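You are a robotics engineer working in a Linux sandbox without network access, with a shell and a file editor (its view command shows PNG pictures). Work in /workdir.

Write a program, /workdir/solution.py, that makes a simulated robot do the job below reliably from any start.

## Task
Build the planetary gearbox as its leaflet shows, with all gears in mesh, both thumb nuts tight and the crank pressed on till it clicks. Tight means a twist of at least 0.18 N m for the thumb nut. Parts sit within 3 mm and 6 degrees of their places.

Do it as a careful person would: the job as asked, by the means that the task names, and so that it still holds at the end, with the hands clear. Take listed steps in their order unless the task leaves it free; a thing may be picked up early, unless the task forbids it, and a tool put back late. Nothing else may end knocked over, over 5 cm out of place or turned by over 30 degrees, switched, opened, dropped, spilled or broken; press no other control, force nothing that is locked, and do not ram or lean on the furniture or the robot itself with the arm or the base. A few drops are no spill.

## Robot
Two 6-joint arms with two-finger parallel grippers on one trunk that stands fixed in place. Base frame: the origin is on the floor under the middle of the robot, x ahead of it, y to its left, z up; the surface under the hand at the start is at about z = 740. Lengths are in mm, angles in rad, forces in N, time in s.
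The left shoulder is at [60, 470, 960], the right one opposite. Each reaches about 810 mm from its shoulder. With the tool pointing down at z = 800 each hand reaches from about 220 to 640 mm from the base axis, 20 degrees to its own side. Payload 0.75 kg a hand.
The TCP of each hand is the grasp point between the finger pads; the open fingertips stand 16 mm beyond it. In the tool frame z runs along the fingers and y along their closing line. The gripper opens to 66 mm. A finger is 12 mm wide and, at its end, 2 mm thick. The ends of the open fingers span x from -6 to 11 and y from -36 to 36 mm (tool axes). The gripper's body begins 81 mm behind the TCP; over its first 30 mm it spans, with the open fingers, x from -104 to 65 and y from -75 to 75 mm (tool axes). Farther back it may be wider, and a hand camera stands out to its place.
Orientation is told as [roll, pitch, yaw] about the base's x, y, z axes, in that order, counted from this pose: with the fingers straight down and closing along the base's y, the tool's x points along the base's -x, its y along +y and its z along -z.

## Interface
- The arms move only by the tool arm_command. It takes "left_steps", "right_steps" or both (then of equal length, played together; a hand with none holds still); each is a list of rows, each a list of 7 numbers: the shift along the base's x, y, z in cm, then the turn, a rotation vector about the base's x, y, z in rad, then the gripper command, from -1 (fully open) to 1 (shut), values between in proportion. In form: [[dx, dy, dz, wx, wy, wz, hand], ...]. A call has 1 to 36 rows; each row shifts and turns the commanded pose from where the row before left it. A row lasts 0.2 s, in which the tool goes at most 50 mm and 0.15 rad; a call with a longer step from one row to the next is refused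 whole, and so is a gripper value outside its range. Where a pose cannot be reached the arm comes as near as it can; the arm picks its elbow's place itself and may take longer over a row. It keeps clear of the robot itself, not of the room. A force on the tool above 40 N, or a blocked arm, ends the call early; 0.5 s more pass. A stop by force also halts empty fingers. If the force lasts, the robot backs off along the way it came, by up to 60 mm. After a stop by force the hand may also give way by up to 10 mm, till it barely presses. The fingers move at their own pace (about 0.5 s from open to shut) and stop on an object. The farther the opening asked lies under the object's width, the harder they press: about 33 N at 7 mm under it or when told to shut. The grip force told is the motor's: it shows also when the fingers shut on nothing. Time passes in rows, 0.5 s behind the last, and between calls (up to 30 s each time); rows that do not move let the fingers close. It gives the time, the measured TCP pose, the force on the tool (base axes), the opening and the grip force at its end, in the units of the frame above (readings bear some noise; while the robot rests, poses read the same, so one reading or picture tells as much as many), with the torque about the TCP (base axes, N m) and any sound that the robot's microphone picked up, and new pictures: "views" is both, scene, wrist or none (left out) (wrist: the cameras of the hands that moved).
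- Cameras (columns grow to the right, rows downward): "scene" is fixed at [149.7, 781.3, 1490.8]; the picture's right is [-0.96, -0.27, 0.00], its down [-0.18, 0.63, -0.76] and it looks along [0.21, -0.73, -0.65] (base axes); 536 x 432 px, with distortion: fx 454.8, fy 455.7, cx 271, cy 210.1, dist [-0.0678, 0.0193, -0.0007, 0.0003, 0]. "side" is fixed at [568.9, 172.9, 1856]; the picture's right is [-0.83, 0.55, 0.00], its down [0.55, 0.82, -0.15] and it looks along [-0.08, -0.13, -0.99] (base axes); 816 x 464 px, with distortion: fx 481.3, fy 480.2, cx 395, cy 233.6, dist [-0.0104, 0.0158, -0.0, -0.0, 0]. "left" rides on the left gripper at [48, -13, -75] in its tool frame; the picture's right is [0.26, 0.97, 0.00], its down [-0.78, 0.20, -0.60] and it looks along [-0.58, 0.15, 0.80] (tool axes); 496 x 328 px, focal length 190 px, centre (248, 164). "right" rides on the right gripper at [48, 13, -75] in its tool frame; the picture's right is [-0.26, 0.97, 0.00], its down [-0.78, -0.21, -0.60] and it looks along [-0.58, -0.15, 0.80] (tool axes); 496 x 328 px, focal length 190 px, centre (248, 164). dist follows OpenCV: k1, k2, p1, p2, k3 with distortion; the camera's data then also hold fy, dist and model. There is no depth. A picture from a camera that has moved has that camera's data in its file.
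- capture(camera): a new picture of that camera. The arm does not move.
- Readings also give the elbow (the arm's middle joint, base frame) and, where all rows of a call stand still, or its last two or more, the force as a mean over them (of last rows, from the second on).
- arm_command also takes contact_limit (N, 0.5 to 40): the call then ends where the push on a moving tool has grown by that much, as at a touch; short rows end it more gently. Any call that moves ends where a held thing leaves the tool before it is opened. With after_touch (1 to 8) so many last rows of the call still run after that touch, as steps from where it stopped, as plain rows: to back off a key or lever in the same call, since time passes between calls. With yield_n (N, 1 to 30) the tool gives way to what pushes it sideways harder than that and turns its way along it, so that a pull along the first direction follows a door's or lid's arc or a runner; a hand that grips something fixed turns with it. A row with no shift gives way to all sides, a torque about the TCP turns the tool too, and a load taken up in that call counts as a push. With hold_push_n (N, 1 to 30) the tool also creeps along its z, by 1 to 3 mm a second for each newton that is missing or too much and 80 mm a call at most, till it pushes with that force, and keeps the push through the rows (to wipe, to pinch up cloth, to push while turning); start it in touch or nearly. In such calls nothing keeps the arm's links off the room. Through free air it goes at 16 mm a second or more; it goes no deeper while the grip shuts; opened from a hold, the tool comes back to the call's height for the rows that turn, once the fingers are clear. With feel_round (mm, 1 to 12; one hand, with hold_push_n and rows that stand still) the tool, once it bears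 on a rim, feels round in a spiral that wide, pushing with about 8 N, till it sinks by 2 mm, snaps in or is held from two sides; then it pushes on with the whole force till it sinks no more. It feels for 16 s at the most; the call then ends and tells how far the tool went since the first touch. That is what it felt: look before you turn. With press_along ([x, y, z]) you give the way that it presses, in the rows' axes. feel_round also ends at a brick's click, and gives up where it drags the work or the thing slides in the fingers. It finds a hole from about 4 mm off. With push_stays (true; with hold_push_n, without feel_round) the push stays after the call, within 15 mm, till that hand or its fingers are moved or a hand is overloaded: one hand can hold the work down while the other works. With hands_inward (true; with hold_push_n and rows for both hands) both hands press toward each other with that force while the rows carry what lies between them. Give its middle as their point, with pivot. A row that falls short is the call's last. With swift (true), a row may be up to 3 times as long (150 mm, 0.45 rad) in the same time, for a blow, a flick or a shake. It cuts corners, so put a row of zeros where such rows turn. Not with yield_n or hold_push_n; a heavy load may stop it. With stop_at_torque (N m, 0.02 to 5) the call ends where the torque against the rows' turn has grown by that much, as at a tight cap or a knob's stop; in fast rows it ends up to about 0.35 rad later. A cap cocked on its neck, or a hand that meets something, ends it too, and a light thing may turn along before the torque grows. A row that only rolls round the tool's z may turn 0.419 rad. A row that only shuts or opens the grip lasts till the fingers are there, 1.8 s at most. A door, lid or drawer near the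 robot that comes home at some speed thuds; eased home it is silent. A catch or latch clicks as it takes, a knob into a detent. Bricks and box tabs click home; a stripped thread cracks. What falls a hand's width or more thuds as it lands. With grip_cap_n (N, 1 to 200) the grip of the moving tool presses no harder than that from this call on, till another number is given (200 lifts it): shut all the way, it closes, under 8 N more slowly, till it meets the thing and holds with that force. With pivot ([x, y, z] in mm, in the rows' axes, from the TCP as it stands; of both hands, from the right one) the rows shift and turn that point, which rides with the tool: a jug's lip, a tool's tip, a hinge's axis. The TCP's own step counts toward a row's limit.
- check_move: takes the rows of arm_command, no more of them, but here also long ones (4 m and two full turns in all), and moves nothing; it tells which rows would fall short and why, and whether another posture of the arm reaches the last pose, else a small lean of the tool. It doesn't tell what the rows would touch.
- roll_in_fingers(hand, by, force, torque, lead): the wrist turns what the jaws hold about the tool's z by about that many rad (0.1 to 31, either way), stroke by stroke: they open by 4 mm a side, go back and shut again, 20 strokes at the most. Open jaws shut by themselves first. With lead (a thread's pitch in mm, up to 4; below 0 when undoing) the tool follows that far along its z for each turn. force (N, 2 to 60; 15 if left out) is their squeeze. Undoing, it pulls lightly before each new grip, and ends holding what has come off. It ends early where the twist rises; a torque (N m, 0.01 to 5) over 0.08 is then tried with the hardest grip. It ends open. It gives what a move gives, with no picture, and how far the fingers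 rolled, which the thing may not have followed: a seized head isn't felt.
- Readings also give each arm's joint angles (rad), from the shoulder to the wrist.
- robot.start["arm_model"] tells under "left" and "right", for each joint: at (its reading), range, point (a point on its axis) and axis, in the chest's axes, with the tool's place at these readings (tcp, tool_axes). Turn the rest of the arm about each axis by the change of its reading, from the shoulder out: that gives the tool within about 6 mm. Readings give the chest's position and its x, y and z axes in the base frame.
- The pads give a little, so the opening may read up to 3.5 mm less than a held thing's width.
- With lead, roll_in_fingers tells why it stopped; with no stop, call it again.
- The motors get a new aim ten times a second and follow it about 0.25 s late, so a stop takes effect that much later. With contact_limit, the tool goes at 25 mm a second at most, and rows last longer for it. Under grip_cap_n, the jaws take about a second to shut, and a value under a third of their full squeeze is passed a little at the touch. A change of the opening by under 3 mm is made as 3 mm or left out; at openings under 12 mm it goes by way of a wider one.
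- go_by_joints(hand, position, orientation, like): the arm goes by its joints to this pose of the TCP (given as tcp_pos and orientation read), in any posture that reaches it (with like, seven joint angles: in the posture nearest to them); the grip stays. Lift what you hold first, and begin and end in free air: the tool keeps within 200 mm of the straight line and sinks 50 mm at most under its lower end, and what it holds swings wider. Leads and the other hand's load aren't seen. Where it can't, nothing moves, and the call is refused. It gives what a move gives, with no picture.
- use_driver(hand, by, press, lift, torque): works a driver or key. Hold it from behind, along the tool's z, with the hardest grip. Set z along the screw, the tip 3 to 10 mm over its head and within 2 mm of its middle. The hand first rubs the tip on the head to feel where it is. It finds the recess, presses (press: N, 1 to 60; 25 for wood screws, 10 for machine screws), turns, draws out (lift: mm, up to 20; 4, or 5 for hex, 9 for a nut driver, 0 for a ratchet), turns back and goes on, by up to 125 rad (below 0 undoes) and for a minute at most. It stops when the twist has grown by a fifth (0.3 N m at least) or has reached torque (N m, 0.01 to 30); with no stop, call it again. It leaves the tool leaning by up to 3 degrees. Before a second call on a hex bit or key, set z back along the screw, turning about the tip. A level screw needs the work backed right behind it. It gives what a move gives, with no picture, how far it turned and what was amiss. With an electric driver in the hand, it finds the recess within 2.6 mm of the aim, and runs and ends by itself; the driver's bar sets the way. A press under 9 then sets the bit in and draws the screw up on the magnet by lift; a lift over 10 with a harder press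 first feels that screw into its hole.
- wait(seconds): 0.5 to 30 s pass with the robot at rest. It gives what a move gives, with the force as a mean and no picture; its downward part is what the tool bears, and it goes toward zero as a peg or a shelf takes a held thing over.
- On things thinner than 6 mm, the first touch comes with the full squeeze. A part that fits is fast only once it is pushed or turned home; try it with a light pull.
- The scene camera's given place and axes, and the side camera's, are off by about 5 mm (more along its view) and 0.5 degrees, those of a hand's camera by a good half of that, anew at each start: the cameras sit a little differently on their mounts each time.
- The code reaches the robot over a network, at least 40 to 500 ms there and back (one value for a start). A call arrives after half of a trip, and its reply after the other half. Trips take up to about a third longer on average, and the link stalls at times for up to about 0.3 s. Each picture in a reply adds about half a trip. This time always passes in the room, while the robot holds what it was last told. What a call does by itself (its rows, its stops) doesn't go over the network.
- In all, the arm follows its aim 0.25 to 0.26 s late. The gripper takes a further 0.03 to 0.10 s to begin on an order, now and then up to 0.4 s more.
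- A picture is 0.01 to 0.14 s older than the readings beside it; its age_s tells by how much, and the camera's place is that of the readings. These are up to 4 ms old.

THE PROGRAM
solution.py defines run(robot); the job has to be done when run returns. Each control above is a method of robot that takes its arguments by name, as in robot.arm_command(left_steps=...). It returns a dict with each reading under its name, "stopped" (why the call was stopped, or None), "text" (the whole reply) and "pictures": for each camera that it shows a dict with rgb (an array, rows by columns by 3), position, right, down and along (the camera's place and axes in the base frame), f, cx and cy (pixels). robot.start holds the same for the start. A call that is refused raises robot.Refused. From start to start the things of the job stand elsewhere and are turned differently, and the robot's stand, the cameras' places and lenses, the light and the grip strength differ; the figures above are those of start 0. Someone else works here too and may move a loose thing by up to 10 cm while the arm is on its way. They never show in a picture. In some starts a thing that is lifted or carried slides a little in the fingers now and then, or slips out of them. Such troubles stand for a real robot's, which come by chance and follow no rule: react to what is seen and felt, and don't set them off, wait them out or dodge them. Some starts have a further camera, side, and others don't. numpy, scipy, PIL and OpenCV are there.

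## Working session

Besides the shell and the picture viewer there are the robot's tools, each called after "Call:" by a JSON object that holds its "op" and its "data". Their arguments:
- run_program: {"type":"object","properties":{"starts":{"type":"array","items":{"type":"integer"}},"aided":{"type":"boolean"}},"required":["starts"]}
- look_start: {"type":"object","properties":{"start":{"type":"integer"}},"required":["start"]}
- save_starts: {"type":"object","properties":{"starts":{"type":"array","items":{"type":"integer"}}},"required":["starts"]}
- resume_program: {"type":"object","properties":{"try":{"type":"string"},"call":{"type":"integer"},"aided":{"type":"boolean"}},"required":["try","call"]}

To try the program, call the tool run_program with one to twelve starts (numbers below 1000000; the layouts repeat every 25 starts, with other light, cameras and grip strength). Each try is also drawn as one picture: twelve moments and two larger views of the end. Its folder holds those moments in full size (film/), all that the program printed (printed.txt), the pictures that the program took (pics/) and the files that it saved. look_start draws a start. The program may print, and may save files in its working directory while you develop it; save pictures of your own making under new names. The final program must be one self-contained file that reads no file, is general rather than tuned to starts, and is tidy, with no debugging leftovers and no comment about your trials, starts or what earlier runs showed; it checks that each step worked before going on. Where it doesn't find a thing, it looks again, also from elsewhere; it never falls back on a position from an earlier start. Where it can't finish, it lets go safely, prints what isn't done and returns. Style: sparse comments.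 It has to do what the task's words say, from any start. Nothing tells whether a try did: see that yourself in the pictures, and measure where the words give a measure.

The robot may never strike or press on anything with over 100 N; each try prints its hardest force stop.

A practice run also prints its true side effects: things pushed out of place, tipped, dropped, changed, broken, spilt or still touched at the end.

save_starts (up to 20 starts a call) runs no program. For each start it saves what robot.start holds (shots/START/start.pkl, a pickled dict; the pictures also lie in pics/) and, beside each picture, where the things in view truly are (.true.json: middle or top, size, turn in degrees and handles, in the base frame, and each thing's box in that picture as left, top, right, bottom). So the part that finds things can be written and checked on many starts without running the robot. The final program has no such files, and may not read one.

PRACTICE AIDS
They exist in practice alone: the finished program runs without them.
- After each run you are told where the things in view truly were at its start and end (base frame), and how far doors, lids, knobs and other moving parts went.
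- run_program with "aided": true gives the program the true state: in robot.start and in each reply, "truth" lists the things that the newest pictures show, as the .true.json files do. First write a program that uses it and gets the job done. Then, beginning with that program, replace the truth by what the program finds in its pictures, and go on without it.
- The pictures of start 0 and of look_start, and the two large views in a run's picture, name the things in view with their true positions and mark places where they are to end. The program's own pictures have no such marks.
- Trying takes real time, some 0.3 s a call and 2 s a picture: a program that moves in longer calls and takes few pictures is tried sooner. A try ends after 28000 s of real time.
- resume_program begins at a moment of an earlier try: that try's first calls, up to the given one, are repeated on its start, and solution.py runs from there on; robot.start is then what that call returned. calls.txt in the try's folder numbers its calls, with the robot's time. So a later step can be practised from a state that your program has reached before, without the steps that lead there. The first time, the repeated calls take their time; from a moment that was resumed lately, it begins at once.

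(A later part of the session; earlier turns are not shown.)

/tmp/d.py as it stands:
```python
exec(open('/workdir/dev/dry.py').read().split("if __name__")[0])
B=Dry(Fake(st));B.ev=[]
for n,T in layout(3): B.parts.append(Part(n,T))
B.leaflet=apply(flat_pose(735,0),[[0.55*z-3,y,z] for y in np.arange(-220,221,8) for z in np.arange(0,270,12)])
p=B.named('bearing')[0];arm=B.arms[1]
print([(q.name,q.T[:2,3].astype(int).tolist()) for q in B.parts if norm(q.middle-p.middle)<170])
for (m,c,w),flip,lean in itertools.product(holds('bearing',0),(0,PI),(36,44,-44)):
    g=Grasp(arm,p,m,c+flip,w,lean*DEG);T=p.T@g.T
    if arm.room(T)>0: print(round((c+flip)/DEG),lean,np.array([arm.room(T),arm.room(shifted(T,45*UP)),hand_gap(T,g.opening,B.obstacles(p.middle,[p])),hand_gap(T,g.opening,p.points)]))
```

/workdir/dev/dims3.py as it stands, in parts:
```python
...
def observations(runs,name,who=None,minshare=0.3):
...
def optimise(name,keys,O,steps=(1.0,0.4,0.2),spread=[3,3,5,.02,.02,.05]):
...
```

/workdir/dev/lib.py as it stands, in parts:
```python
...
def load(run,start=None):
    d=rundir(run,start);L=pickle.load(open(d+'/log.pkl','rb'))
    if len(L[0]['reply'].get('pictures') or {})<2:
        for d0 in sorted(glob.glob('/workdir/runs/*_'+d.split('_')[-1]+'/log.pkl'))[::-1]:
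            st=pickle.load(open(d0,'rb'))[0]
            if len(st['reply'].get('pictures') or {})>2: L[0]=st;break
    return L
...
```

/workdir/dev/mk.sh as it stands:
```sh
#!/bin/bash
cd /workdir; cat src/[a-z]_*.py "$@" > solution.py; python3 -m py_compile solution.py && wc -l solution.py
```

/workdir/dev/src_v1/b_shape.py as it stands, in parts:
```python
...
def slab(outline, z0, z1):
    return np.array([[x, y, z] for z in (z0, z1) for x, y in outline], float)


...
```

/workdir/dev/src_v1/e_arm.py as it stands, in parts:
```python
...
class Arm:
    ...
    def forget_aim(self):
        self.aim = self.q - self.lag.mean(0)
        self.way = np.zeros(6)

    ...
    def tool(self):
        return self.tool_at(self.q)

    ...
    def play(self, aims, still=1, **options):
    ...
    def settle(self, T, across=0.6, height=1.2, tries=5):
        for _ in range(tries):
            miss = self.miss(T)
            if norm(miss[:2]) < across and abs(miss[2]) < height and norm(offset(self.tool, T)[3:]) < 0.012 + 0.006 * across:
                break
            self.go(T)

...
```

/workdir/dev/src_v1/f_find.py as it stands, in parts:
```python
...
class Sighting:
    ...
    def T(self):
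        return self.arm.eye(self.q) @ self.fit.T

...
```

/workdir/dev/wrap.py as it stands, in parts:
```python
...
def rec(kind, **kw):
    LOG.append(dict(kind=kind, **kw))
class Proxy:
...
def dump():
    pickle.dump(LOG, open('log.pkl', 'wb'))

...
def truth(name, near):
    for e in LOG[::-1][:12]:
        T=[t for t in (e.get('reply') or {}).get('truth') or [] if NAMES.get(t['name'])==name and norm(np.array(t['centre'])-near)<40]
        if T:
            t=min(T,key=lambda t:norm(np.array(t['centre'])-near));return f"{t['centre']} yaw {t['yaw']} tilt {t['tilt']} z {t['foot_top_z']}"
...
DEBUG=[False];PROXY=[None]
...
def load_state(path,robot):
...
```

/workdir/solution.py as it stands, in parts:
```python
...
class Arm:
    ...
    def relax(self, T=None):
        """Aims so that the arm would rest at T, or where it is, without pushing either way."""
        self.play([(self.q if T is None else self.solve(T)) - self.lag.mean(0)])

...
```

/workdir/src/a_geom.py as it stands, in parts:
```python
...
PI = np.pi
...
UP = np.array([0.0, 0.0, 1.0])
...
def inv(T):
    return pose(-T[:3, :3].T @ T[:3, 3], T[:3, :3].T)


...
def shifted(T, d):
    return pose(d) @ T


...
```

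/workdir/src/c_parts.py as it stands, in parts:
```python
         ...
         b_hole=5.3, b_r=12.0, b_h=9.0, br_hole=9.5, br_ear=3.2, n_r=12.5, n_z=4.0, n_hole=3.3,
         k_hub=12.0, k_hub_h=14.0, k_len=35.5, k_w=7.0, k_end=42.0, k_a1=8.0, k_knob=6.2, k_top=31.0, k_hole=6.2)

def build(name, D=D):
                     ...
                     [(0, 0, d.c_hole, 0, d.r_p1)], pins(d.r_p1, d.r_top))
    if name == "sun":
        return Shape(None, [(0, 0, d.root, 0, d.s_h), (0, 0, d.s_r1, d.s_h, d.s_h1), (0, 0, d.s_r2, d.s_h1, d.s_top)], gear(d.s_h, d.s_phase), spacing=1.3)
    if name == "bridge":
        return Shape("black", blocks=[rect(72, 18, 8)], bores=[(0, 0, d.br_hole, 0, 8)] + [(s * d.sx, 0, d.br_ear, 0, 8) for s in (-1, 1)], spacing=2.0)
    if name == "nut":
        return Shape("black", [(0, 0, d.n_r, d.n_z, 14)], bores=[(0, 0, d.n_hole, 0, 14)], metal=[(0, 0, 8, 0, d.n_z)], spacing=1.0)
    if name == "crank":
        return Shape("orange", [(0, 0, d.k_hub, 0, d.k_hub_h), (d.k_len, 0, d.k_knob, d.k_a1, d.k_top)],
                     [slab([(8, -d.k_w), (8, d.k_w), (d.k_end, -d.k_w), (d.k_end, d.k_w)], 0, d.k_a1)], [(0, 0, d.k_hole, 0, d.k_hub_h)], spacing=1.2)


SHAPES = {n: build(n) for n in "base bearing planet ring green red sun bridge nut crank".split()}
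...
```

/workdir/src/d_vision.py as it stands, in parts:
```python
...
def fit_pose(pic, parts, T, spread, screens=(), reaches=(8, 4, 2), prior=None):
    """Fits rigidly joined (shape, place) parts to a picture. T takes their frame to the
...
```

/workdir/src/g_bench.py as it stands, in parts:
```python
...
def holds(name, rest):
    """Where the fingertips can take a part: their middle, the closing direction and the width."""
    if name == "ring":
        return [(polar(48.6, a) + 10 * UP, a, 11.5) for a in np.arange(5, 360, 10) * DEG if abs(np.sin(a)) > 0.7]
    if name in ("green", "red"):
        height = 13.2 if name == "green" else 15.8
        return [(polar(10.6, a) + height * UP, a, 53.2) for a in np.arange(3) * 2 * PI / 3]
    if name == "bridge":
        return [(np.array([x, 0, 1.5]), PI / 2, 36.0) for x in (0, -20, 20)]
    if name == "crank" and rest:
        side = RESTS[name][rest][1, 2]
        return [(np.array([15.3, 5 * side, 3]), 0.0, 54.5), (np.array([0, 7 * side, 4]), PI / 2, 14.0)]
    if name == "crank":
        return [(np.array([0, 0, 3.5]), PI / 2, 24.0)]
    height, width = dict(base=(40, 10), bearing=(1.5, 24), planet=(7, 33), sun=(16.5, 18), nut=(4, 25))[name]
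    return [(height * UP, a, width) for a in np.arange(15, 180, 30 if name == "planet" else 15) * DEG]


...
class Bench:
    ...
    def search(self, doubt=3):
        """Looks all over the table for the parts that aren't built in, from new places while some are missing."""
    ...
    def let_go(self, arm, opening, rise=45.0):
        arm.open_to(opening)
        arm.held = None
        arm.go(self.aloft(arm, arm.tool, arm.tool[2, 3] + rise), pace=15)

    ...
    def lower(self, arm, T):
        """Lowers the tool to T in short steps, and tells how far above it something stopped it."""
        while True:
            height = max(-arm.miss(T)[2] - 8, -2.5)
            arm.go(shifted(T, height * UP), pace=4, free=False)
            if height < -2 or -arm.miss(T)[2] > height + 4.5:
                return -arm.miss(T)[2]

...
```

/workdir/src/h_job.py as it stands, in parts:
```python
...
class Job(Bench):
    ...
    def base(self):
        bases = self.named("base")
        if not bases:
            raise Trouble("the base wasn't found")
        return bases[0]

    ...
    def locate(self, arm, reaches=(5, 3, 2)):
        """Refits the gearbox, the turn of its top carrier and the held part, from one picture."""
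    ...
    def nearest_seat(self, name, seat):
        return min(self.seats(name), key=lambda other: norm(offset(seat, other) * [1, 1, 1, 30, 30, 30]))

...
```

View /workdir/dev/v/a.png

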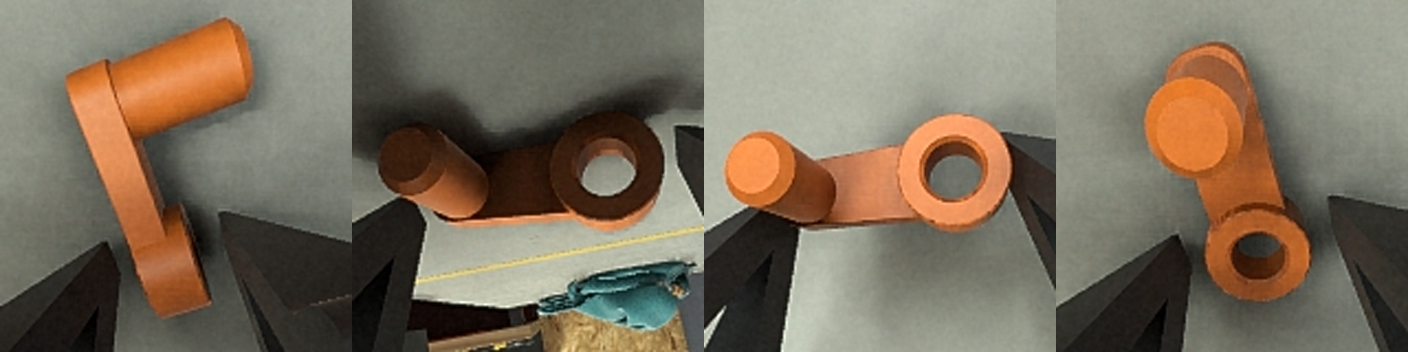

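```bash
cd /workdir && python3 - <<'E'
s=open('src/c_parts.py').read()
s=s.replace('''[(0, 0, d.k_hub, 0, d.k_hub_h), (d.k_len, 0, d.k_knob, d.k_a1, d.k_top)],
                     [slab([(8, -d.k_w), (8, d.k_w), (d.k_end, -d.k_w), (d.k_end, d.k_w)], 0, d.k_a1)]''','''[(0, 0, d.k_hub, 0, d.k_hub_h), (d.k_len, 0, d.k_end, 0, d.k_a1), (d.k_len, 0, d.k_knob, d.k_a1, d.k_top)],
                     [slab([(8, -d.k_w), (8, d.k_w), (d.k_len, -d.k_end), (d.k_len, d.k_end)], 0, d.k_a1)]''').replace('k_end=42.0','k_end=7.5').replace('k_hub_h=14.0','k_hub_h=12.0').replace('k_len=35.5','k_len=34.5').replace('k_w=7.0','k_w=7.5')
open('src/c_parts.py','w').write(s)
E
cat > /tmp/o.py <<'E'
exec(open('/workdir/dev/dims3.py').read())
O=observations([(23,)],'crank')
optimise('crank',['k_hub_h','k_len','k_w','k_end','k_a1','k_knob','k_top','k_hole'],O,spread=[3,3,3,.03,.03,.05])
for o in O: print(o['n'],o['who'],round(fit_pose(o['pic'],[(SHAPES['crank'],o['parts'][0][1])],o['T'],[3,3,3,.03,.03,.05],reaches=(2,)).score,2),end='|')
E
timeout 500 python3 /tmp/o.py
```

```text
crank 16 0.688 {'k_hub_h': 11.0, 'k_len': 34.5, 'k_w': 8.5, 'k_end': 7.5, 'k_a1': 8.0, 'k_knob': 7.2, 'k_top': 30.0, 'k_hole': 6.2}
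crank 16 0.733 {'k_hub_h': 11.4, 'k_len': 34.1, 'k_w': 8.5, 'k_end': 8.3, 'k_a1': 7.6, 'k_knob': 7.2, 'k_top': 30.0, 'k_hole': 6.6}
crank 16 0.75 {'k_hub_h': 11.4, 'k_len': 34.3, 'k_w': 8.5, 'k_end': 8.3, 'k_a1': 7.8, 'k_knob': 7.0, 'k_top': 30.4, 'k_hole': 6.4}
1006 sight 0.71|1010 sight 0.76|1013 check_hold 0.8|1020 sight 0.69|1022 sight 0.79|1026 sight 0.78|1033 sight 0.7|1036 check_hold 0.72|1043 sight 0.79|1045 sight 0.73|1049 sight 0.74|1056 sight 0.7|1059 check_hold 0.79|1062 check_hold 0.79|1066 check_hold 0.74|1073 check_hold 0.78|
```

```bash
cd /workdir && python3 - <<'E'
s=open('src/c_parts.py').read()
i=s.index('k_hub=12.0');j=s.index('\n',i)
s=s[:i]+'k_hub=12.0, k_hub_h=11.5, k_len=34.2, k_w=8.4, k_end=8.2, k_a1=7.8, k_knob=7.0, k_top=30.4, k_hole=6.4)'+s[j:]
open('src/c_parts.py','w').write(s)
s=open('src/g_bench.py').read()
s=s.replace("(np.array([15.3, 5 * side, 3]), 0.0, 54.5), (np.array([0, 7 * side, 4]), PI / 2, 14.0)","(np.array([15.1, 5 * side, 3]), 0.0, 54.0), (np.array([0, 6 * side, 4]), PI / 2, 12.0)")
open('src/g_bench.py','w').write(s)
E
cat > dev/t7.py <<'E'
def info(r): return [l for l in r['text'].split('\n') if not l.startswith(('left','right','chest'))]
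def tr(B,name,near):
    B.robot.capture(camera='scene');return truth(name,near)
def run(robot):
    robot=PROXY[0]=Proxy(robot);rec('start',reply=robot.start)
    try:
        B=load_state('/workdir/runs/023_start13/state1074.pkl',robot);DEBUG[0]=True;robot.n=1074
        a=next(a for a in B.arms if a.held);part=a.held
        seat=B.nearest_seat('crank',inv(B.base.T)@a.tool@a.carried)
        for k in range(2):
            B.locate(a);a.settle(shifted(B.base.T@seat,16*UP)@inv(a.carried),0.4,1.5)
        def st(tag):
            print(tag,robot.n,(inv(B.base.T)@a.tool@a.carried)[:3,3],a.force,a.width,tr(B,'crank',part.middle),info(a.reply))
        st('over')
        print(B.lower(a,B.base.T@seat@inv(a.carried)));st('low');B.locate(a)
        for f in (5,10,15,22,30):
            a.play([],still=10,hold_push_n=f);a.forget_aim();st(f);B.locate(a)
            if 'click' in a.reply['text']: break
        a.relax();st('relax');B.let_go(a,38);st('gone')
    finally: dump()
E
dev/mk.sh dev/wrap.py dev/t7.py
```

```text
1623 solution.py
```

Call:
{"op": "resume_program", "data": {"try": "023_start13", "call": 1074, "aided": true}}

```text
start 13: the program ran to its end; ended at 2073 s after 34 calls; force stops 0; side effects: none; picture: runs/024_start13/film.png
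truly, at the start (base frame, mm): gearbox base middle [413.0, 14.0, 786.0], turned 82.0 degrees; thrust bearing middle [542.0, -314.0, 744.0], turned 108.0 degrees; pulley carrier middle [587.0, -77.0, 755.0], turned -160.0 degrees; geared carrier middle [647.0, -373.0, 756.0], turned 57.0 degrees; ring gear middle [533.0, 231.0, 750.0], turned -115.0 degrees; ring gear middle [356.0, 192.0, 750.0], turned -10.0 degrees; planet gear middle [572.0, -260.0, 747.0], turned 17.0 degrees; planet gear middle [406.0, -216.0, 747.0], turned -60.0 degrees; planet gear middle [380.0, -352.0, 747.0], turned 99.0 degrees; planet gear middle [338.0, -183.0, 747.0], turned -160.0 degrees; planet gear middle [473.0, -159.0, 747.0], turned -129.0 degrees; planet gear middle [313.0, -265.0, 747.0], turned -156.0 degrees; sun gear middle [586.0, -189.0, 758.0], turned 72.0 degrees; bridge bar middle [307.0, 22.0, 744.0], turned -86.0 degrees; thumb nut middle [612.0, 24.0, 747.0], turned 153.0 degrees; thumb nut middle [347.0, 371.0, 747.0], turned -120.0 degrees
truly, at the end (base frame, mm): gearbox base middle [348.0, 14.0, 786.0], turned 48.0 degrees; pulley carrier middle [346.0, 7.0, 774.0], turned -102.0 degrees; geared carrier middle [341.0, 12.0, 792.0], turned -158.0 degrees; ring gear middle [348.0, 14.0, 781.0], turned -131.0 degrees; ring gear middle [348.0, 14.0, 801.0], turned 49.0 degrees; planet gear middle [352.0, 44.0, 803.0], turned 56.0 degrees; planet gear middle [376.0, 24.0, 783.0], turned 92.0 degrees; planet gear middle [320.0, 3.0, 803.0], turned 85.0 degrees; planet gear middle [342.0, -15.0, 783.0], turned -118.0 degrees; planet gear middle [371.0, -4.0, 803.0], turned 147.0 degrees; planet gear middle [325.0, 34.0, 783.0], turned 123.0 degrees; sun gear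 middle [347.0, 14.0, 814.0], turned -177.0 degrees; bridge bar middle [348.0, 14.0, 815.0], turned -131.0 degrees; thumb nut middle [307.0, -32.0, 826.0], turned 119.0 degrees; thumb nut middle [389.0, 61.0, 826.0], turned 156.0 degrees; hand crank middle [337.0, 3.0, 838.0], turned -131.0 degrees
over 1082 [ 0.41  0.03 99.3 ] [ 5.8  9.3 -1.1] 23.0 [337.0, 3.0, 856.0] yaw -131.0 tilt 0 z [839.0, 872.0] ['t: 2039.2']
-0.26688336273434743
low 1086 [ 1.26 -0.32 81.72] [1.2 0.3 5.4] 23.0 [338.0, 3.0, 838.0] yaw -132.0 tilt 1 z [822.0, 854.0] ['t: 2045.5']
5 1089 [ 1.44 -0.91 81.57] [-0.4 -0.7  7.4] 23.0 [338.0, 3.0, 838.0] yaw -132.0 tilt 1 z [822.0, 854.0] ['t: 2049.5']
10 1092 [ 1.86 -0.82 81.34] [-0.8 -3.  12.3] 23.0 [338.0, 3.0, 838.0] yaw -132.0 tilt 1 z [822.0, 854.0] ['t: 2053.6']
15 1095 [ 1.81 -0.67 81.09] [-1.1 -3.1 15.6] 23.0 [338.0, 4.0, 838.0] yaw -132.0 tilt 1 z [822.0, 854.0] ['t: 2057.6']
22 1098 [ 3.07 -0.41 79.51] [-3.6 -6.8 21.8] 23.0 [338.0, 4.0, 838.0] yaw -132.0 tilt 1 z [821.0, 854.0] ['t: 2061.6']
30 1101 [ 2.78 -0.81 80.01] [ -6.2 -13.8  31.2] 23.0 [338.0, 4.0, 838.0] yaw -132.0 tilt 0 z [821.0, 854.0] ['t: 2065.6']
relax 1104 [ 1.81 -0.64 81.12] [ -6.4 -13.4  31.1] 23.0 [338.0, 4.0, 838.0] yaw -132.0 tilt 0 z [821.0, 854.0] ['t: 2068.0']
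gone 1107 [-6.33  6.23 84.87] [ 2.   1.9 -2.8] 37.8 [337.0, 3.0, 838.0] yaw -131.0 tilt 0 z [822.0, 854.0] ['t: 2072.3']
```

```bash
cd /workdir && python3 - <<'E'
exec(open('/workdir/dev/fits.py').read().split("if __name__")[0])
import collections
C=collections.Counter()
for r in (22,23,24,17,16,15,14):
    try: L=load(r)
    except Exception as e: print(r,e);continue
    for e in L:
        if e['kind']=='call':
            for k in e['reply']:
                if not k.startswith(('left_','right_','chest')) and k not in('t','text','pictures','truth','stopped'): print(r,e['n'],k,e['reply'][k])
            for l in e['reply']['text'].split('\n'):
                C[l.split(':')[0][:50]]+=1
print(C)
L=load(24)
print([e for e in L if e['kind']=='call' and e['n']==1100][0]['reply']['text'])
E
sed -n 1075,1110p runs/024_start13/calls.txt | cut -c1-150
```

```text
22 674 left joints allow a turn about the tool's z of [2.967, -2.967]
22 675 left joints allow a turn about the tool's z of [2.967, -2.967]
22 676 left joints allow a turn about the tool's z of [0.524, -5.411]
22 677 left joints allow a turn about the tool's z of [0.524, -5.411]
22 678 left joints allow a turn about the tool's z of [0.524, -5.411]
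22 679 left joints allow a turn about the tool's z of [0.524, -5.411]
22 680 left joints allow a turn about the tool's z of [4.363, -1.745]
22 681 left joints allow a turn about the tool's z of [5.411, -0.524]
22 682 taken 
22 683 left joints allow a turn about the tool's z of [5.411, -0.524]
22 684 left joints allow a turn about the tool's z of [5.411, -0.524]
22 685 left joints allow a turn about the tool's z of [5.411, -0.524]
22 686 left joints allow a turn about the tool's z of [5.411, -0.524]
22 687 left joints allow a turn about the tool's z of [0.524, -5.411]
22 688 left joints allow a turn about the tool's z of [0.524, -5.411]
22 689 left joints allow a turn about the tool's z of [0.524, -5.411]
22 690 left joints allow a turn about the tool's z of [0.524, -5.411]
22 691 left joints allow a turn about the tool's z of [4.363, -1.745]
22 692 left joints allow a turn about the tool's z of [5.585, -0.524]
22 693 taken 
22 694 left joints allow a turn about the tool's z of [5.411, -0.524]
22 695 left joints allow a turn about the tool's z of [5.411, -0.524]
22 696 left joints allow a turn about the tool's z of [5.411, -0.524]
22 697 left joints allow a turn about the tool's z of [5.411, -0.524]
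22 698 left joints allow a turn about the tool's z of [5.411, -0.524]
22 699 left joints allow a turn about the tool's z of [5.411, -0.524]
22 700 left joints allow a turn about the tool's z of [5.411, -0.524]
22 701 left joints allow a turn about the tool's z of [0.524, -5.411]
22 702 left joints allow a turn about the tool's z of [0.524, -5.411]
22 703 left joints allow a turn about the tool's z of [0.524, -5.411]
22 704 left joints allow a turn about the tool's z of [0.524, -5.411]
22 705 left joints allow a turn about the tool's z of [4.363, -1.745]
22 706 left joints allow a turn about the tool's z of [5.585, -0.524]
22 707 taken 
22 708 left joints allow a turn about the tool's z of [5.411, -0.524]
22 709 left joints allow a turn about the tool's z of [5.411, -0.524]
22 710 left joints allow a turn about the tool's z of [5.411, -0.524]
22 711 left joints allow a turn about the tool's z of [5.411, -0.524]
22 712 left joints allow a turn about the tool's z of [5.411, -0.524]
22 713 left joints allow a turn about the tool's z of [5.411, -0.524]
22 714 left joints allow a turn about the tool's z of [5.411, -0.524]
22 715 left joints allow a turn about the tool's z of [0.524, -5.411]
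22 716 left joints allow a turn about the tool's z of [0.524, -5.411]
22 717 left joints allow a turn about the tool's z of [0.524, -5.411]
22 718 left joints allow a turn about the tool's z of [0.524, -5.411]
22 719 left joints allow a turn about the tool's z of [4.363, -1.745]
22 720 left joints allow a turn about the tool's z of [5.585, -0.524]
22 721 taken 
22 722 left joints allow a turn about the tool's z of [5.411, -0.524]
22 723 left joints allow a turn about the tool's z of [5.411, -0.524]
22 724 left joints allow a turn about the tool's z of [5.411, -0.524]
22 725 left joints allow a turn about the tool's z of [5.411, -0.524]
22 726 left joints allow a turn about the tool's z of [5.411, -0.524]
22 727 left joints allow a turn about the tool's z of [5.411, -0.524]
22 728 left joints allow a turn about the tool's z of [5.411, -0.524]
22 729 left joints allow a turn about the tool's z of [0.524, -5.411]
22 730 left joints allow a turn about the tool's z of [0.524, -5.411]
22 731 left joints allow a turn about the tool's z of [0.524, -5.411]
22 732 left joints allow a turn about the tool's z of [0.524, -5.411]
22 733 left joints allow a turn about the tool's z of [4.363, -1.745]
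22 734 left joints allow a turn about the tool's z of [5.411, -0.524]
22 735 taken 
22 736 left joints allow a turn about the tool's z of [5.585, -0.524]
22 737 left joints allow a turn about the tool's z of [5.411, -0.524]
22 738 left joints allow a turn about the tool's z of [5.411, -0.524]
22 739 left joints allow a turn about the tool's z of [5.585, -0.524]
22 740 left joints allow a turn about the tool's z of [5.585, -0.524]
22 741 left joints allow a turn about the tool's z of [5.411, -0.524]
22 742 left joints allow a turn about the tool's z of [5.411, -0.524]
22 743 left joints allow a turn about the tool's z of [0.524, -5.411]
22 744 left joints allow a turn about the tool's z of [0.524, -5.411]
22 745 left joints allow a turn about the tool's z of [0.524, -5.411]
22 746 left joints allow a turn about the tool's z of [0.524, -5.411]
22 747 left joints allow a turn about the tool's z of [4.363, -1.745]
22 748 left joints allow a turn about the tool's z of [5.585, -0.524]
22 749 taken 
22 750 left joints allow a turn about the tool's z of [5.411, -0.524]
22 751 left joints allow a turn about the tool's z of [5.411, -0.524]
22 752 left joints allow a turn about the tool's z of [5.411, -0.524]
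22 753 left joints allow a turn about the tool's z of [5.411, -0.524]
22 754 left joints allow a turn about the tool's z of [5.411, -0.524]
22 755 left joints allow a turn about the tool's z of [5.411, -0.524]
22 756 left joints allow a turn about the tool's z of [5.411, -0.524]
22 757 left joints allow a turn about the tool's z of [0.524, -5.411]
22 758 left joints allow a turn about the tool's z of [0.524, -5.411]
22 759 left joints allow a turn about the tool's z of [0.524, -5.411]
22 760 left joints allow a turn about the tool's z of [0.524, -5.411]
22 761 left joints allow a turn about the tool's z of [4.363, -1.745]
22 762 left joints allow a turn about the tool's z of [5.585, -0.524]
22 763 taken 
22 764 left joints allow a turn about the tool's z of [5.411, -0.524]
22 765 left joints allow a turn about the tool's z of [5.411, -0.524]
22 766 left joints allow a turn about the tool's z of [5.411, -0.524]
22 767 left joints allow a turn about the tool's z of [5.411, -0.524]
22 768 left joints allow a turn about the tool's z of [0.524, -5.411]
22 769 left joints allow a turn about the tool's z of [0.524, -5.411]
22 770 left joints allow a turn about the tool's z of [0.524, -5.411]
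22 771 left joints allow a turn about the tool's z of [0.524, -5.411]
22 772 left joints allow a turn about the tool's z of [4.363, -1.745]
22 773 left joints allow a turn about the tool's z of [5.411, -0.524]
22 774 taken 
22 775 left joints allow a turn about the tool's z of [5.411, -0.524]
22 776 left joints allow a turn about the tool's z of [5.585, -0.524]
22 777 left joints allow a turn about the tool's z of [5.411, -0.524]
22 778 left joints allow a turn about the tool's z of [5.411, -0.524]
22 779 left joints allow a turn about the tool's z of [5.411, -0.524]
22 780 left joints allow a turn about the tool's z of [4.014, -1.92]
22 780 stopped in row 12 (left hand) the torque grew by the amount asked; the commanded pose is now the measured one
22 781 left joints allow a turn about the tool's z of [4.014, -1.92]
22 782 left joints allow a turn about the tool's z of [4.014, -1.92]
22 783 left joints allow a turn about the tool's z of [4.014, -1.92]
22 784 left joints allow a turn about the tool's z of [5.585, -0.524]
22 785 taken 
22 786 left joints allow a turn about the tool's z of [5.411, -0.524]
22 787 left joints allow a turn about the tool's z of [5.411, -0.524]
22 788 left joints allow a turn about the tool's z of [5.585, -0.524]
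22 789 left joints allow a turn about the tool's z of [5.411, -0.524]
22 790 left joints allow a turn about the tool's z of [5.411, -0.524]
22 791 left joints allow a turn about the tool's z of [5.411, -0.524]
22 792 left joints allow a turn about the tool's z of [5.411, -0.524]
22 793 left joints allow a turn about the tool's z of [5.411, -0.524]
22 794 left joints allow a turn about the tool's z of [5.411, -0.524]
22 795 left joints allow a turn about the tool's z of [5.411, -0.524]
22 796 left joints allow a turn about the tool's z of [5.411, -0.524]
22 797 left joints allow a turn about the tool's z of [5.411, -0.524]
22 798 left joints allow a turn about the tool's z of [5.411, -0.524]
22 799 taken 
22 800 left joints allow a turn about the tool's z of [3.316, -2.793]
22 801 taken 
22 802 left joints allow a turn about the tool's z of [3.316, -2.793]
22 803 left joints allow a turn about the tool's z of [3.316, -2.793]
22 804 taken 
22 805 left joints allow a turn about the tool's z of [3.316, -2.793]
22 806 left joints allow a turn about the tool's z of [3.316, -2.793]
22 807 left joints allow a turn about the tool's z of [3.316, -2.793]
22 808 left joints allow a turn about the tool's z of [3.316, -2.793]
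22 809 left joints allow a turn about the tool's z of [3.316, -2.793]
22 810 left joints allow a turn about the tool's z of [3.316, -2.793]
22 811 taken 
22 812 left joints allow a turn about the tool's z of [3.316, -2.793]
22 813 left joints allow a turn about the tool's z of [5.236, -0.873]
22 814 taken 
22 815 left joints allow a turn about the tool's z of [5.236, -0.873]
22 816 left joints allow a turn about the tool's z of [5.236, -0.873]
22 817 left joints allow a turn about the tool's z of [5.236, -0.873]
22 818 left joints allow a turn about the tool's z of [5.236, -0.698]
22 819 left joints allow a turn about the tool's z of [5.236, -0.698]
22 820 left joints allow a turn about the tool's z of [5.061, -1.047]
22 821 taken 
22 822 left joints allow a turn about the tool's z of [2.967, -2.967]
22 823 taken 
22 824 left joints allow a turn about the tool's z of [3.142, -2.967]
22 825 left joints allow a turn about the tool's z of [3.142, -2.967]
22 826 taken 
22 827 left joints allow a turn about the tool's z of [3.142, -2.967]
22 828 left joints allow a turn about the tool's z of [3.142, -2.967]
22 829 left joints allow a turn about the tool's z of [3.142, -2.967]
22 830 taken 
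22 831 left joints allow a turn about the tool's z of [3.142, -2.967]
22 832 left joints allow a turn about the tool's z of [3.142, -2.793]
22 833 taken 
22 834 left joints allow a turn about the tool's z of [3.142, -2.793]
22 835 left joints allow a turn about the tool's z of [3.142, -2.793]
22 836 left joints allow a turn about the tool's z of [3.142, -2.793]
22 837 taken 
22 838 left joints allow a turn about the tool's z of [3.142, -2.793]
22 839 left joints allow a turn about the tool's z of [3.142, -2.793]
22 840 left joints allow a turn about the tool's z of [3.142, -2.793]
22 841 left joints allow a turn about the tool's z of [3.142, -2.793]
22 842 left joints allow a turn about the tool's z of [3.142, -2.793]
22 843 left joints allow a turn about the tool's z of [3.142, -2.793]
22 844 taken 
22 845 left joints allow a turn about the tool's z of [3.142, -2.793]
22 846 left joints allow a turn about the tool's z of [3.142, -2.793]
22 847 left joints allow a turn about the tool's z of [3.142, -2.793]
22 848 left joints allow a turn about the tool's z of [3.142, -2.793]
22 849 left joints allow a turn about the tool's z of [3.142, -2.793]
22 850 left joints allow a turn about the tool's z of [3.142, -2.793]
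22 851 taken 
22 852 left joints allow a turn about the tool's z of [3.142, -2.793]
22 853 left joints allow a turn about the tool's z of [3.142, -2.793]
22 854 left joints allow a turn about the tool's z of [3.142, -2.793]
22 855 left joints allow a turn about the tool's z of [3.142, -2.793]
22 856 left joints allow a turn about the tool's z of [3.142, -2.793]
22 857 left joints allow a turn about the tool's z of [3.142, -2.793]
22 858 left joints allow a turn about the tool's z of [3.142, -2.793]
22 859 left joints allow a turn about the tool's z of [0.524, -5.411]
22 860 left joints allow a turn about the tool's z of [0.524, -5.411]
22 861 left joints allow a turn about the tool's z of [0.524, -5.411]
22 862 left joints allow a turn about the tool's z of [0.524, -5.411]
22 863 left joints allow a turn about the tool's z of [4.363, -1.745]
22 864 left joints allow a turn about the tool's z of [5.411, -0.524]
22 865 taken 
22 866 left joints allow a turn about the tool's z of [5.411, -0.524]
22 867 left joints allow a turn about the tool's z of [5.411, -0.524]
22 868 left joints allow a turn about the tool's z of [5.411, -0.524]
22 869 left joints allow a turn about the tool's z of [5.411, -0.524]
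22 870 left joints allow a turn about the tool's z of [5.411, -0.524]
22 871 left joints allow a turn about the tool's z of [5.411, -0.524]
22 872 left joints allow a turn about the tool's z of [5.411, -0.524]
22 873 left joints allow a turn about the tool's z of [0.524, -5.411]
22 874 left joints allow a turn about the tool's z of [0.524, -5.411]
22 875 left joints allow a turn about the tool's z of [0.524, -5.411]
22 876 left joints allow a turn about the tool's z of [0.524, -5.411]
22 877 left joints allow a turn about the tool's z of [4.363, -1.745]
22 878 left joints allow a turn about the tool's z of [5.411, -0.524]
22 879 taken 
22 880 left joints allow a turn about the tool's z of [5.411, -0.524]
22 881 left joints allow a turn about the tool's z of [5.411, -0.524]
22 882 left joints allow a turn about the tool's z of [5.411, -0.524]
22 883 left joints allow a turn about the tool's z of [5.411, -0.524]
22 884 left joints allow a turn about the tool's z of [5.411, -0.524]
22 885 left joints allow a turn about the tool's z of [5.411, -0.524]
22 886 left joints allow a turn about the tool's z of [5.411, -0.524]
22 887 left joints allow a turn about the tool's z of [0.524, -5.411]
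22 888 left joints allow a turn about the tool's z of [0.524, -5.411]
22 889 left joints allow a turn about the tool's z of [0.524, -5.411]
22 890 left joints allow a turn about the tool's z of [0.524, -5.411]
22 891 left joints allow a turn about the tool's z of [4.363, -1.745]
22 892 left joints allow a turn about the tool's z of [5.411, -0.524]
22 893 taken 
22 894 left joints allow a turn about the tool's z of [5.411, -0.524]
22 895 left joints allow a turn about the tool's z of [5.411, -0.524]
22 896 left joints allow a turn about the tool's z of [5.411, -0.524]
22 897 left joints allow a turn about the tool's z of [5.411, -0.524]
22 898 left joints allow a turn about the tool's z of [5.411, -0.524]
22 899 left joints allow a turn about the tool's z of [5.411, -0.524]
22 900 left joints allow a turn about the tool's z of [0.524, -5.411]
22 901 left joints allow a turn about the tool's z of [0.524, -5.411]
22 902 left joints allow a turn about the tool's z of [0.524, -5.411]
22 903 left joints allow a turn about the tool's z of [0.524, -5.411]
22 904 left joints allow a turn about the tool's z of [4.363, -1.745]
22 905 left joints allow a turn about the tool's z of [5.411, -0.524]
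22 906 taken 
22 907 left joints allow a turn about the tool's z of [5.411, -0.524]
< truncated lines 236-1441 >
...about the tool's z of [2.618, -3.316]
15 203 taken 
15 204 right joints allow a turn about the tool's z of [2.618, -3.316]
15 205 right joints allow a turn about the tool's z of [2.618, -3.316]
15 206 taken 
15 207 right joints allow a turn about the tool's z of [2.618, -3.316]
15 208 right joints allow a turn about the tool's z of [2.618, -3.316]
15 209 right joints allow a turn about the tool's z of [2.618, -3.316]
15 210 right joints allow a turn about the tool's z of [2.618, -3.316]
15 211 right joints allow a turn about the tool's z of [2.618, -3.316]
15 212 right joints allow a turn about the tool's z of [2.618, -3.316]
15 213 taken 
15 214 right joints allow a turn about the tool's z of [2.618, -3.316]
15 215 right joints allow a turn about the tool's z of [2.967, -3.142]
15 216 taken 
15 217 right joints allow a turn about the tool's z of [2.967, -3.142]
15 218 taken 
15 219 right joints allow a turn about the tool's z of [2.967, -3.142]
15 220 right joints allow a turn about the tool's z of [2.967, -3.142]
15 221 right joints allow a turn about the tool's z of [2.967, -3.142]
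15 222 right joints allow a turn about the tool's z of [2.967, -3.142]
15 223 right joints allow a turn about the tool's z of [2.967, -3.142]
15 224 right joints allow a turn about the tool's z of [2.967, -3.142]
15 225 taken 
15 226 right joints allow a turn about the tool's z of [2.967, -3.142]
15 227 right joints allow a turn about the tool's z of [2.967, -3.142]
15 228 right joints allow a turn about the tool's z of [2.967, -3.142]
15 229 right joints allow a turn about the tool's z of [2.967, -3.142]
15 230 right joints allow a turn about the tool's z of [2.967, -3.142]
15 231 right joints allow a turn about the tool's z of [2.967, -3.142]
15 232 taken 
15 233 right joints allow a turn about the tool's z of [2.967, -3.142]
15 234 right joints allow a turn about the tool's z of [2.967, -3.142]
15 235 right joints allow a turn about the tool's z of [2.967, -3.142]
15 236 right joints allow a turn about the tool's z of [2.967, -3.142]
15 237 right joints allow a turn about the tool's z of [2.967, -3.142]
15 238 right joints allow a turn about the tool's z of [2.967, -3.142]
15 239 right joints allow a turn about the tool's z of [2.967, -3.142]
15 240 right joints allow a turn about the tool's z of [2.967, -3.142]
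15 241 right joints allow a turn about the tool's z of [2.967, -3.142]
15 242 right joints allow a turn about the tool's z of [2.967, -3.142]
15 243 right joints allow a turn about the tool's z of [2.967, -3.142]
15 244 right joints allow a turn about the tool's z of [2.967, -3.142]
15 245 right joints allow a turn about the tool's z of [2.967, -3.142]
15 246 right joints allow a turn about the tool's z of [2.967, -3.142]
15 247 right joints allow a turn about the tool's z of [2.967, -3.142]
15 248 right joints allow a turn about the tool's z of [2.967, -3.142]
15 249 taken 
15 250 right joints allow a turn about the tool's z of [2.967, -2.967]
15 251 left joints allow a turn about the tool's z of [2.269, -3.665]
15 252 taken 
15 253 left joints allow a turn about the tool's z of [2.269, -3.665]
15 254 left joints allow a turn about the tool's z of [2.269, -3.665]
15 255 taken 
15 256 left joints allow a turn about the tool's z of [2.269, -3.665]
15 257 left joints allow a turn about the tool's z of [2.269, -3.665]
15 258 left joints allow a turn about the tool's z of [2.269, -3.665]
15 259 left joints allow a turn about the tool's z of [2.269, -3.665]
15 260 taken 
15 261 left joints allow a turn about the tool's z of [2.269, -3.665]
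15 262 left joints allow a turn about the tool's z of [2.618, -3.316]
15 263 taken 
15 264 left joints allow a turn about the tool's z of [2.618, -3.316]
15 265 left joints allow a turn about the tool's z of [2.618, -3.316]
15 266 left joints allow a turn about the tool's z of [2.618, -3.316]
15 267 left joints allow a turn about the tool's z of [2.618, -3.316]
15 268 taken 
15 269 left joints allow a turn about the tool's z of [2.618, -3.316]
15 270 left joints allow a turn about the tool's z of [2.618, -3.316]
15 271 left joints allow a turn about the tool's z of [2.618, -3.316]
15 272 left joints allow a turn about the tool's z of [2.618, -3.316]
15 273 left joints allow a turn about the tool's z of [2.618, -3.316]
15 274 left joints allow a turn about the tool's z of [2.618, -3.316]
15 275 taken 
15 276 left joints allow a turn about the tool's z of [2.618, -3.316]
15 277 left joints allow a turn about the tool's z of [2.618, -3.316]
15 278 left joints allow a turn about the tool's z of [2.618, -3.316]
15 279 left joints allow a turn about the tool's z of [2.618, -3.316]
15 280 left joints allow a turn about the tool's z of [2.618, -3.316]
15 281 left joints allow a turn about the tool's z of [2.618, -3.316]
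15 282 taken 
15 283 left joints allow a turn about the tool's z of [2.618, -3.316]
15 284 left joints allow a turn about the tool's z of [2.618, -3.316]
15 285 left joints allow a turn about the tool's z of [2.618, -3.316]
15 286 left joints allow a turn about the tool's z of [2.618, -3.316]
14 1 left joints allow a turn about the tool's z of [3.84, -2.094]
14 2 left joints allow a turn about the tool's z of [3.142, -2.967]
14 3 taken 
14 4 left joints allow a turn about the tool's z of [3.142, -2.967]
14 5 right joints allow a turn about the tool's z of [2.443, -3.491]
14 6 right joints allow a turn about the tool's z of [2.967, -3.142]
14 7 taken 
14 8 right joints allow a turn about the tool's z of [2.967, -3.142]
14 9 left joints allow a turn about the tool's z of [3.142, -2.793]
14 10 taken 
14 11 left joints allow a turn about the tool's z of [2.618, -3.316]
14 12 taken 
14 13 left joints allow a turn about the tool's z of [2.967, -2.967]
14 14 taken 
14 15 left joints allow a turn about the tool's z of [2.443, -3.491]
14 16 taken 
14 17 left joints allow a turn about the tool's z of [2.967, -2.967]
14 18 taken 
14 19 left joints allow a turn about the tool's z of [2.967, -2.967]
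14 20 taken 
14 21 left joints allow a turn about the tool's z of [3.491, -2.443]
14 22 taken 
14 23 left joints allow a turn about the tool's z of [3.142, -2.793]
14 24 taken 
14 25 left joints allow a turn about the tool's z of [3.665, -2.269]
14 26 taken 
14 27 left joints allow a turn about the tool's z of [3.491, -2.618]
14 28 taken 
14 29 left joints allow a turn about the tool's z of [3.142, -2.967]
14 30 right joints allow a turn about the tool's z of [2.967, -2.967]
14 31 taken 
14 32 right joints allow a turn about the tool's z of [3.491, -2.443]
14 33 taken 
14 34 right joints allow a turn about the tool's z of [3.142, -2.967]
14 35 taken 
14 36 right joints allow a turn about the tool's z of [3.491, -2.443]
14 37 taken 
14 38 right joints allow a turn about the tool's z of [3.142, -2.967]
14 39 taken 
14 40 right joints allow a turn about the tool's z of [3.142, -2.967]
14 41 taken 
14 42 right joints allow a turn about the tool's z of [2.618, -3.491]
14 43 taken 
14 44 right joints allow a turn about the tool's z of [2.967, -3.142]
14 45 taken 
14 46 right joints allow a turn about the tool's z of [2.269, -3.665]
14 47 taken 
14 48 right joints allow a turn about the tool's z of [2.618, -3.316]
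14 49 taken 
14 50 right joints allow a turn about the tool's z of [3.316, -2.793]
14 51 taken 
14 52 right joints allow a turn about the tool's z of [3.316, -2.793]
14 53 right joints allow a turn about the tool's z of [3.316, -2.793]
14 54 right joints allow a turn about the tool's z of [3.316, -2.793]
14 55 right joints allow a turn about the tool's z of [3.316, -2.793]
14 56 taken 
14 57 right joints allow a turn about the tool's z of [3.316, -2.793]
14 58 right joints allow a turn about the tool's z of [3.316, -2.793]
14 59 right joints allow a turn about the tool's z of [3.316, -2.793]
14 60 right joints allow a turn about the tool's z of [3.316, -2.793]
14 61 right joints allow a turn about the tool's z of [3.316, -2.793]
14 62 taken 
14 63 right joints allow a turn about the tool's z of [3.316, -2.793]
14 64 right joints allow a turn about the tool's z of [3.316, -2.793]
14 65 taken 
14 66 right joints allow a turn about the tool's z of [3.316, -2.793]
14 67 right joints allow a turn about the tool's z of [3.316, -2.793]
14 68 right joints allow a turn about the tool's z of [3.316, -2.793]
14 69 right joints allow a turn about the tool's z of [2.967, -2.967]
14 70 left joints allow a turn about the tool's z of [2.967, -2.967]
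14 71 taken 
14 72 left joints allow a turn about the tool's z of [2.967, -2.967]
14 73 left joints allow a turn about the tool's z of [2.967, -2.967]
14 74 left joints allow a turn about the tool's z of [2.967, -2.967]
14 75 taken 
14 76 left joints allow a turn about the tool's z of [2.967, -2.967]
14 77 left joints allow a turn about the tool's z of [2.967, -2.967]
14 78 left joints allow a turn about the tool's z of [2.967, -2.967]
14 79 left joints allow a turn about the tool's z of [2.967, -2.967]
14 80 left joints allow a turn about the tool's z of [2.967, -2.967]
14 81 left joints allow a turn about the tool's z of [2.967, -2.967]
14 82 taken 
14 83 left joints allow a turn about the tool's z of [2.967, -2.967]
14 84 left joints allow a turn about the tool's z of [2.967, -2.967]
14 85 taken 
14 86 left joints allow a turn about the tool's z of [2.967, -2.967]
14 87 left joints allow a turn about the tool's z of [2.967, -2.967]
14 88 left joints allow a turn about the tool's z of [2.967, -2.967]
14 89 left joints allow a turn about the tool's z of [2.967, -2.967]
14 90 right joints allow a turn about the tool's z of [2.967, -2.967]
14 91 taken 
14 92 right joints allow a turn about the tool's z of [2.967, -2.967]
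14 93 right joints allow a turn about the tool's z of [2.967, -2.967]
14 94 right joints allow a turn about the tool's z of [2.967, -2.967]
14 95 taken 
14 96 right joints allow a turn about the tool's z of [2.967, -2.967]
14 97 right joints allow a turn about the tool's z of [2.967, -2.967]
14 98 right joints allow a turn about the tool's z of [2.967, -2.967]
14 99 right joints allow a turn about the tool's z of [2.967, -2.967]
14 100 right joints allow a turn about the tool's z of [2.967, -2.967]
14 101 right joints allow a turn about the tool's z of [2.967, -2.967]
14 102 taken 
14 103 right joints allow a turn about the tool's z of [2.967, -2.967]
14 104 right joints allow a turn about the tool's z of [2.967, -2.967]
14 105 taken 
14 106 right joints allow a turn about the tool's z of [2.967, -2.967]
14 107 right joints allow a turn about the tool's z of [2.967, -2.967]
14 108 right joints allow a turn about the tool's z of [2.967, -2.967]
14 109 right joints allow a turn about the tool's z of [1.222, -4.712]
14 110 taken 
14 111 right joints allow a turn about the tool's z of [1.222, -4.712]
14 112 taken 
14 113 right joints allow a turn about the tool's z of [1.222, -4.712]
14 114 right joints allow a turn about the tool's z of [1.222, -4.712]
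14 115 right joints allow a turn about the tool's z of [1.222, -4.712]
14 116 right joints allow a turn about the tool's z of [1.222, -4.712]
14 117 right joints allow a turn about the tool's z of [1.222, -4.712]
14 118 taken 
14 119 right joints allow a turn about the tool's z of [1.222, -4.712]
14 120 right joints allow a turn about the tool's z of [1.222, -4.712]
14 121 taken 
14 122 right joints allow a turn about the tool's z of [1.222, -4.712]
14 123 right joints allow a turn about the tool's z of [1.222, -4.712]
14 124 right joints allow a turn about the tool's z of [1.222, -4.712]
14 125 right joints allow a turn about the tool's z of [2.967, -2.967]
14 126 left joints allow a turn about the tool's z of [2.618, -3.491]
14 127 taken 
14 128 left joints allow a turn about the tool's z of [2.618, -3.491]
14 129 taken 
14 130 left joints allow a turn about the tool's z of [2.618, -3.491]
14 131 taken 
14 132 left joints allow a turn about the tool's z of [2.618, -3.491]
14 133 left joints allow a turn about the tool's z of [2.618, -3.491]
14 134 taken 
14 135 left joints allow a turn about the tool's z of [2.618, -3.491]
14 136 left joints allow a turn about the tool's z of [2.618, -3.491]
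14 137 left joints allow a turn about the tool's z of [2.618, -3.491]
14 138 left joints allow a turn about the tool's z of [2.967, -3.142]
14 139 taken 
14 140 left joints allow a turn about the tool's z of [3.142, -2.967]
14 141 right joints allow a turn about the tool's z of [3.84, -2.269]
14 142 taken 
14 143 right joints allow a turn about the tool's z of [3.84, -2.269]
14 144 right joints allow a turn about the tool's z of [3.84, -2.269]
14 145 taken 
14 146 right joints allow a turn about the tool's z of [3.84, -2.269]
14 147 right joints allow a turn about the tool's z of [3.84, -2.269]
14 148 taken 
14 149 right joints allow a turn about the tool's z of [3.84, -2.269]
14 150 right joints allow a turn about the tool's z of [3.84, -2.269]
14 151 taken 
14 152 right joints allow a turn about the tool's z of [3.84, -2.094]
14 153 right joints allow a turn about the tool's z of [3.84, -2.094]
14 154 right joints allow a turn about the tool's z of [3.84, -2.094]
Counter({'t': 1365, 'left_tcp_pos': 1365, 'left_orientation': 1365, 'left_ft_force': 1365, 'left_ft_torque': 1365, 'left_gripper_width': 1365, 'left_finger_force': 1365, 'left_joint angles': 1365, 'left_elbow': 1365, 'right_tcp_pos': 1365, 'right_orientation': 1365, 'right_ft_force': 1365, 'right_ft_torque': 1365, 'right_gripper_width': 1365, 'right_finger_force': 1365, 'right_joint angles': 1365, 'right_elbow': 1365, 'chest position': 1365, 'chest axes': 1365, "left joints allow a turn about the tool's z of": 846, "right joints allow a turn about the tool's z of": 514, 'taken': 303, 'left_mean force': 233, 'right_mean force': 233, 'fingers rolled': 5, 'strokes': 5, 'stopped in row 12 (left hand)': 1, 'stopped in row 4 (left hand)': 1, 'stopped': 1, 'the left tool went since the first touch': 1, 'stopped in row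 5 (left hand)': 1, 'the right tool went since the first touch': 1, 'stopped in row 5 (right hand)': 1})
taken
1075 2030.9 s capture
1076 2032.5 s arm_command
1077 2033.7 s arm_command
1078 2034.9 s arm_command
1079 2036.2 s arm_command
1080 2037.4 s arm_command
1081 2037.7 s capture
1082 2039.2 s arm_command
1083 2039.5 s capture
1084 2041.6 s arm_command
1085 2043.6 s arm_command
1086 2045.5 s arm_command
1087 2045.8 s capture
1088 2046.3 s capture
1089 2049.5 s arm_command
1090 2049.9 s capture
1091 2050.4 s capture
1092 2053.6 s arm_command
1093 2053.9 s capture
1094 2054.4 s capture
1095 2057.6 s arm_command
1096 2057.9 s capture
1097 2058.4 s capture
1098 2061.6 s arm_command
1099 2061.9 s capture
1100 2062.5 s capture
1101 2065.6 s arm_command
1102 2065.9 s capture
1103 2066.5 s capture
1104 2068.0 s arm_command
1105 2068.3 s capture
1106 2070.1 s arm_command
1107 2072.3 s arm_command
1108 2072.7 s capture
```

```bash
cd /workdir && python3 - <<'E'
import pickle,glob,re
for f in sorted(glob.glob('runs/*/log.pkl')):
    try: L=pickle.load(open(f,'rb'))
    except Exception as e: continue
    k=0
    for e in L:
        if e.get('kind')=='call':
            for l in e['reply']['text'].split('\n'):
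                if re.search('click|sound|thud|heard|snap',l) and k<3: print(f,e['n'],l[:200]);k+=1
E
ls dev/v | head -50; ls runs/024_start13/film
```

```text
a.png
b.png
cal0.pkl
cal1.pkl
cal2.pkl
cal3.pkl
00_1889s.png
01_1992s.png
02_2040s.png
03_2046s.png
04_2050s.png
05_2054s.png
06_2058s.png
07_2062s.png
08_2066s.png
09_2068s.png
10_2073s.png
11_2073s.png
```

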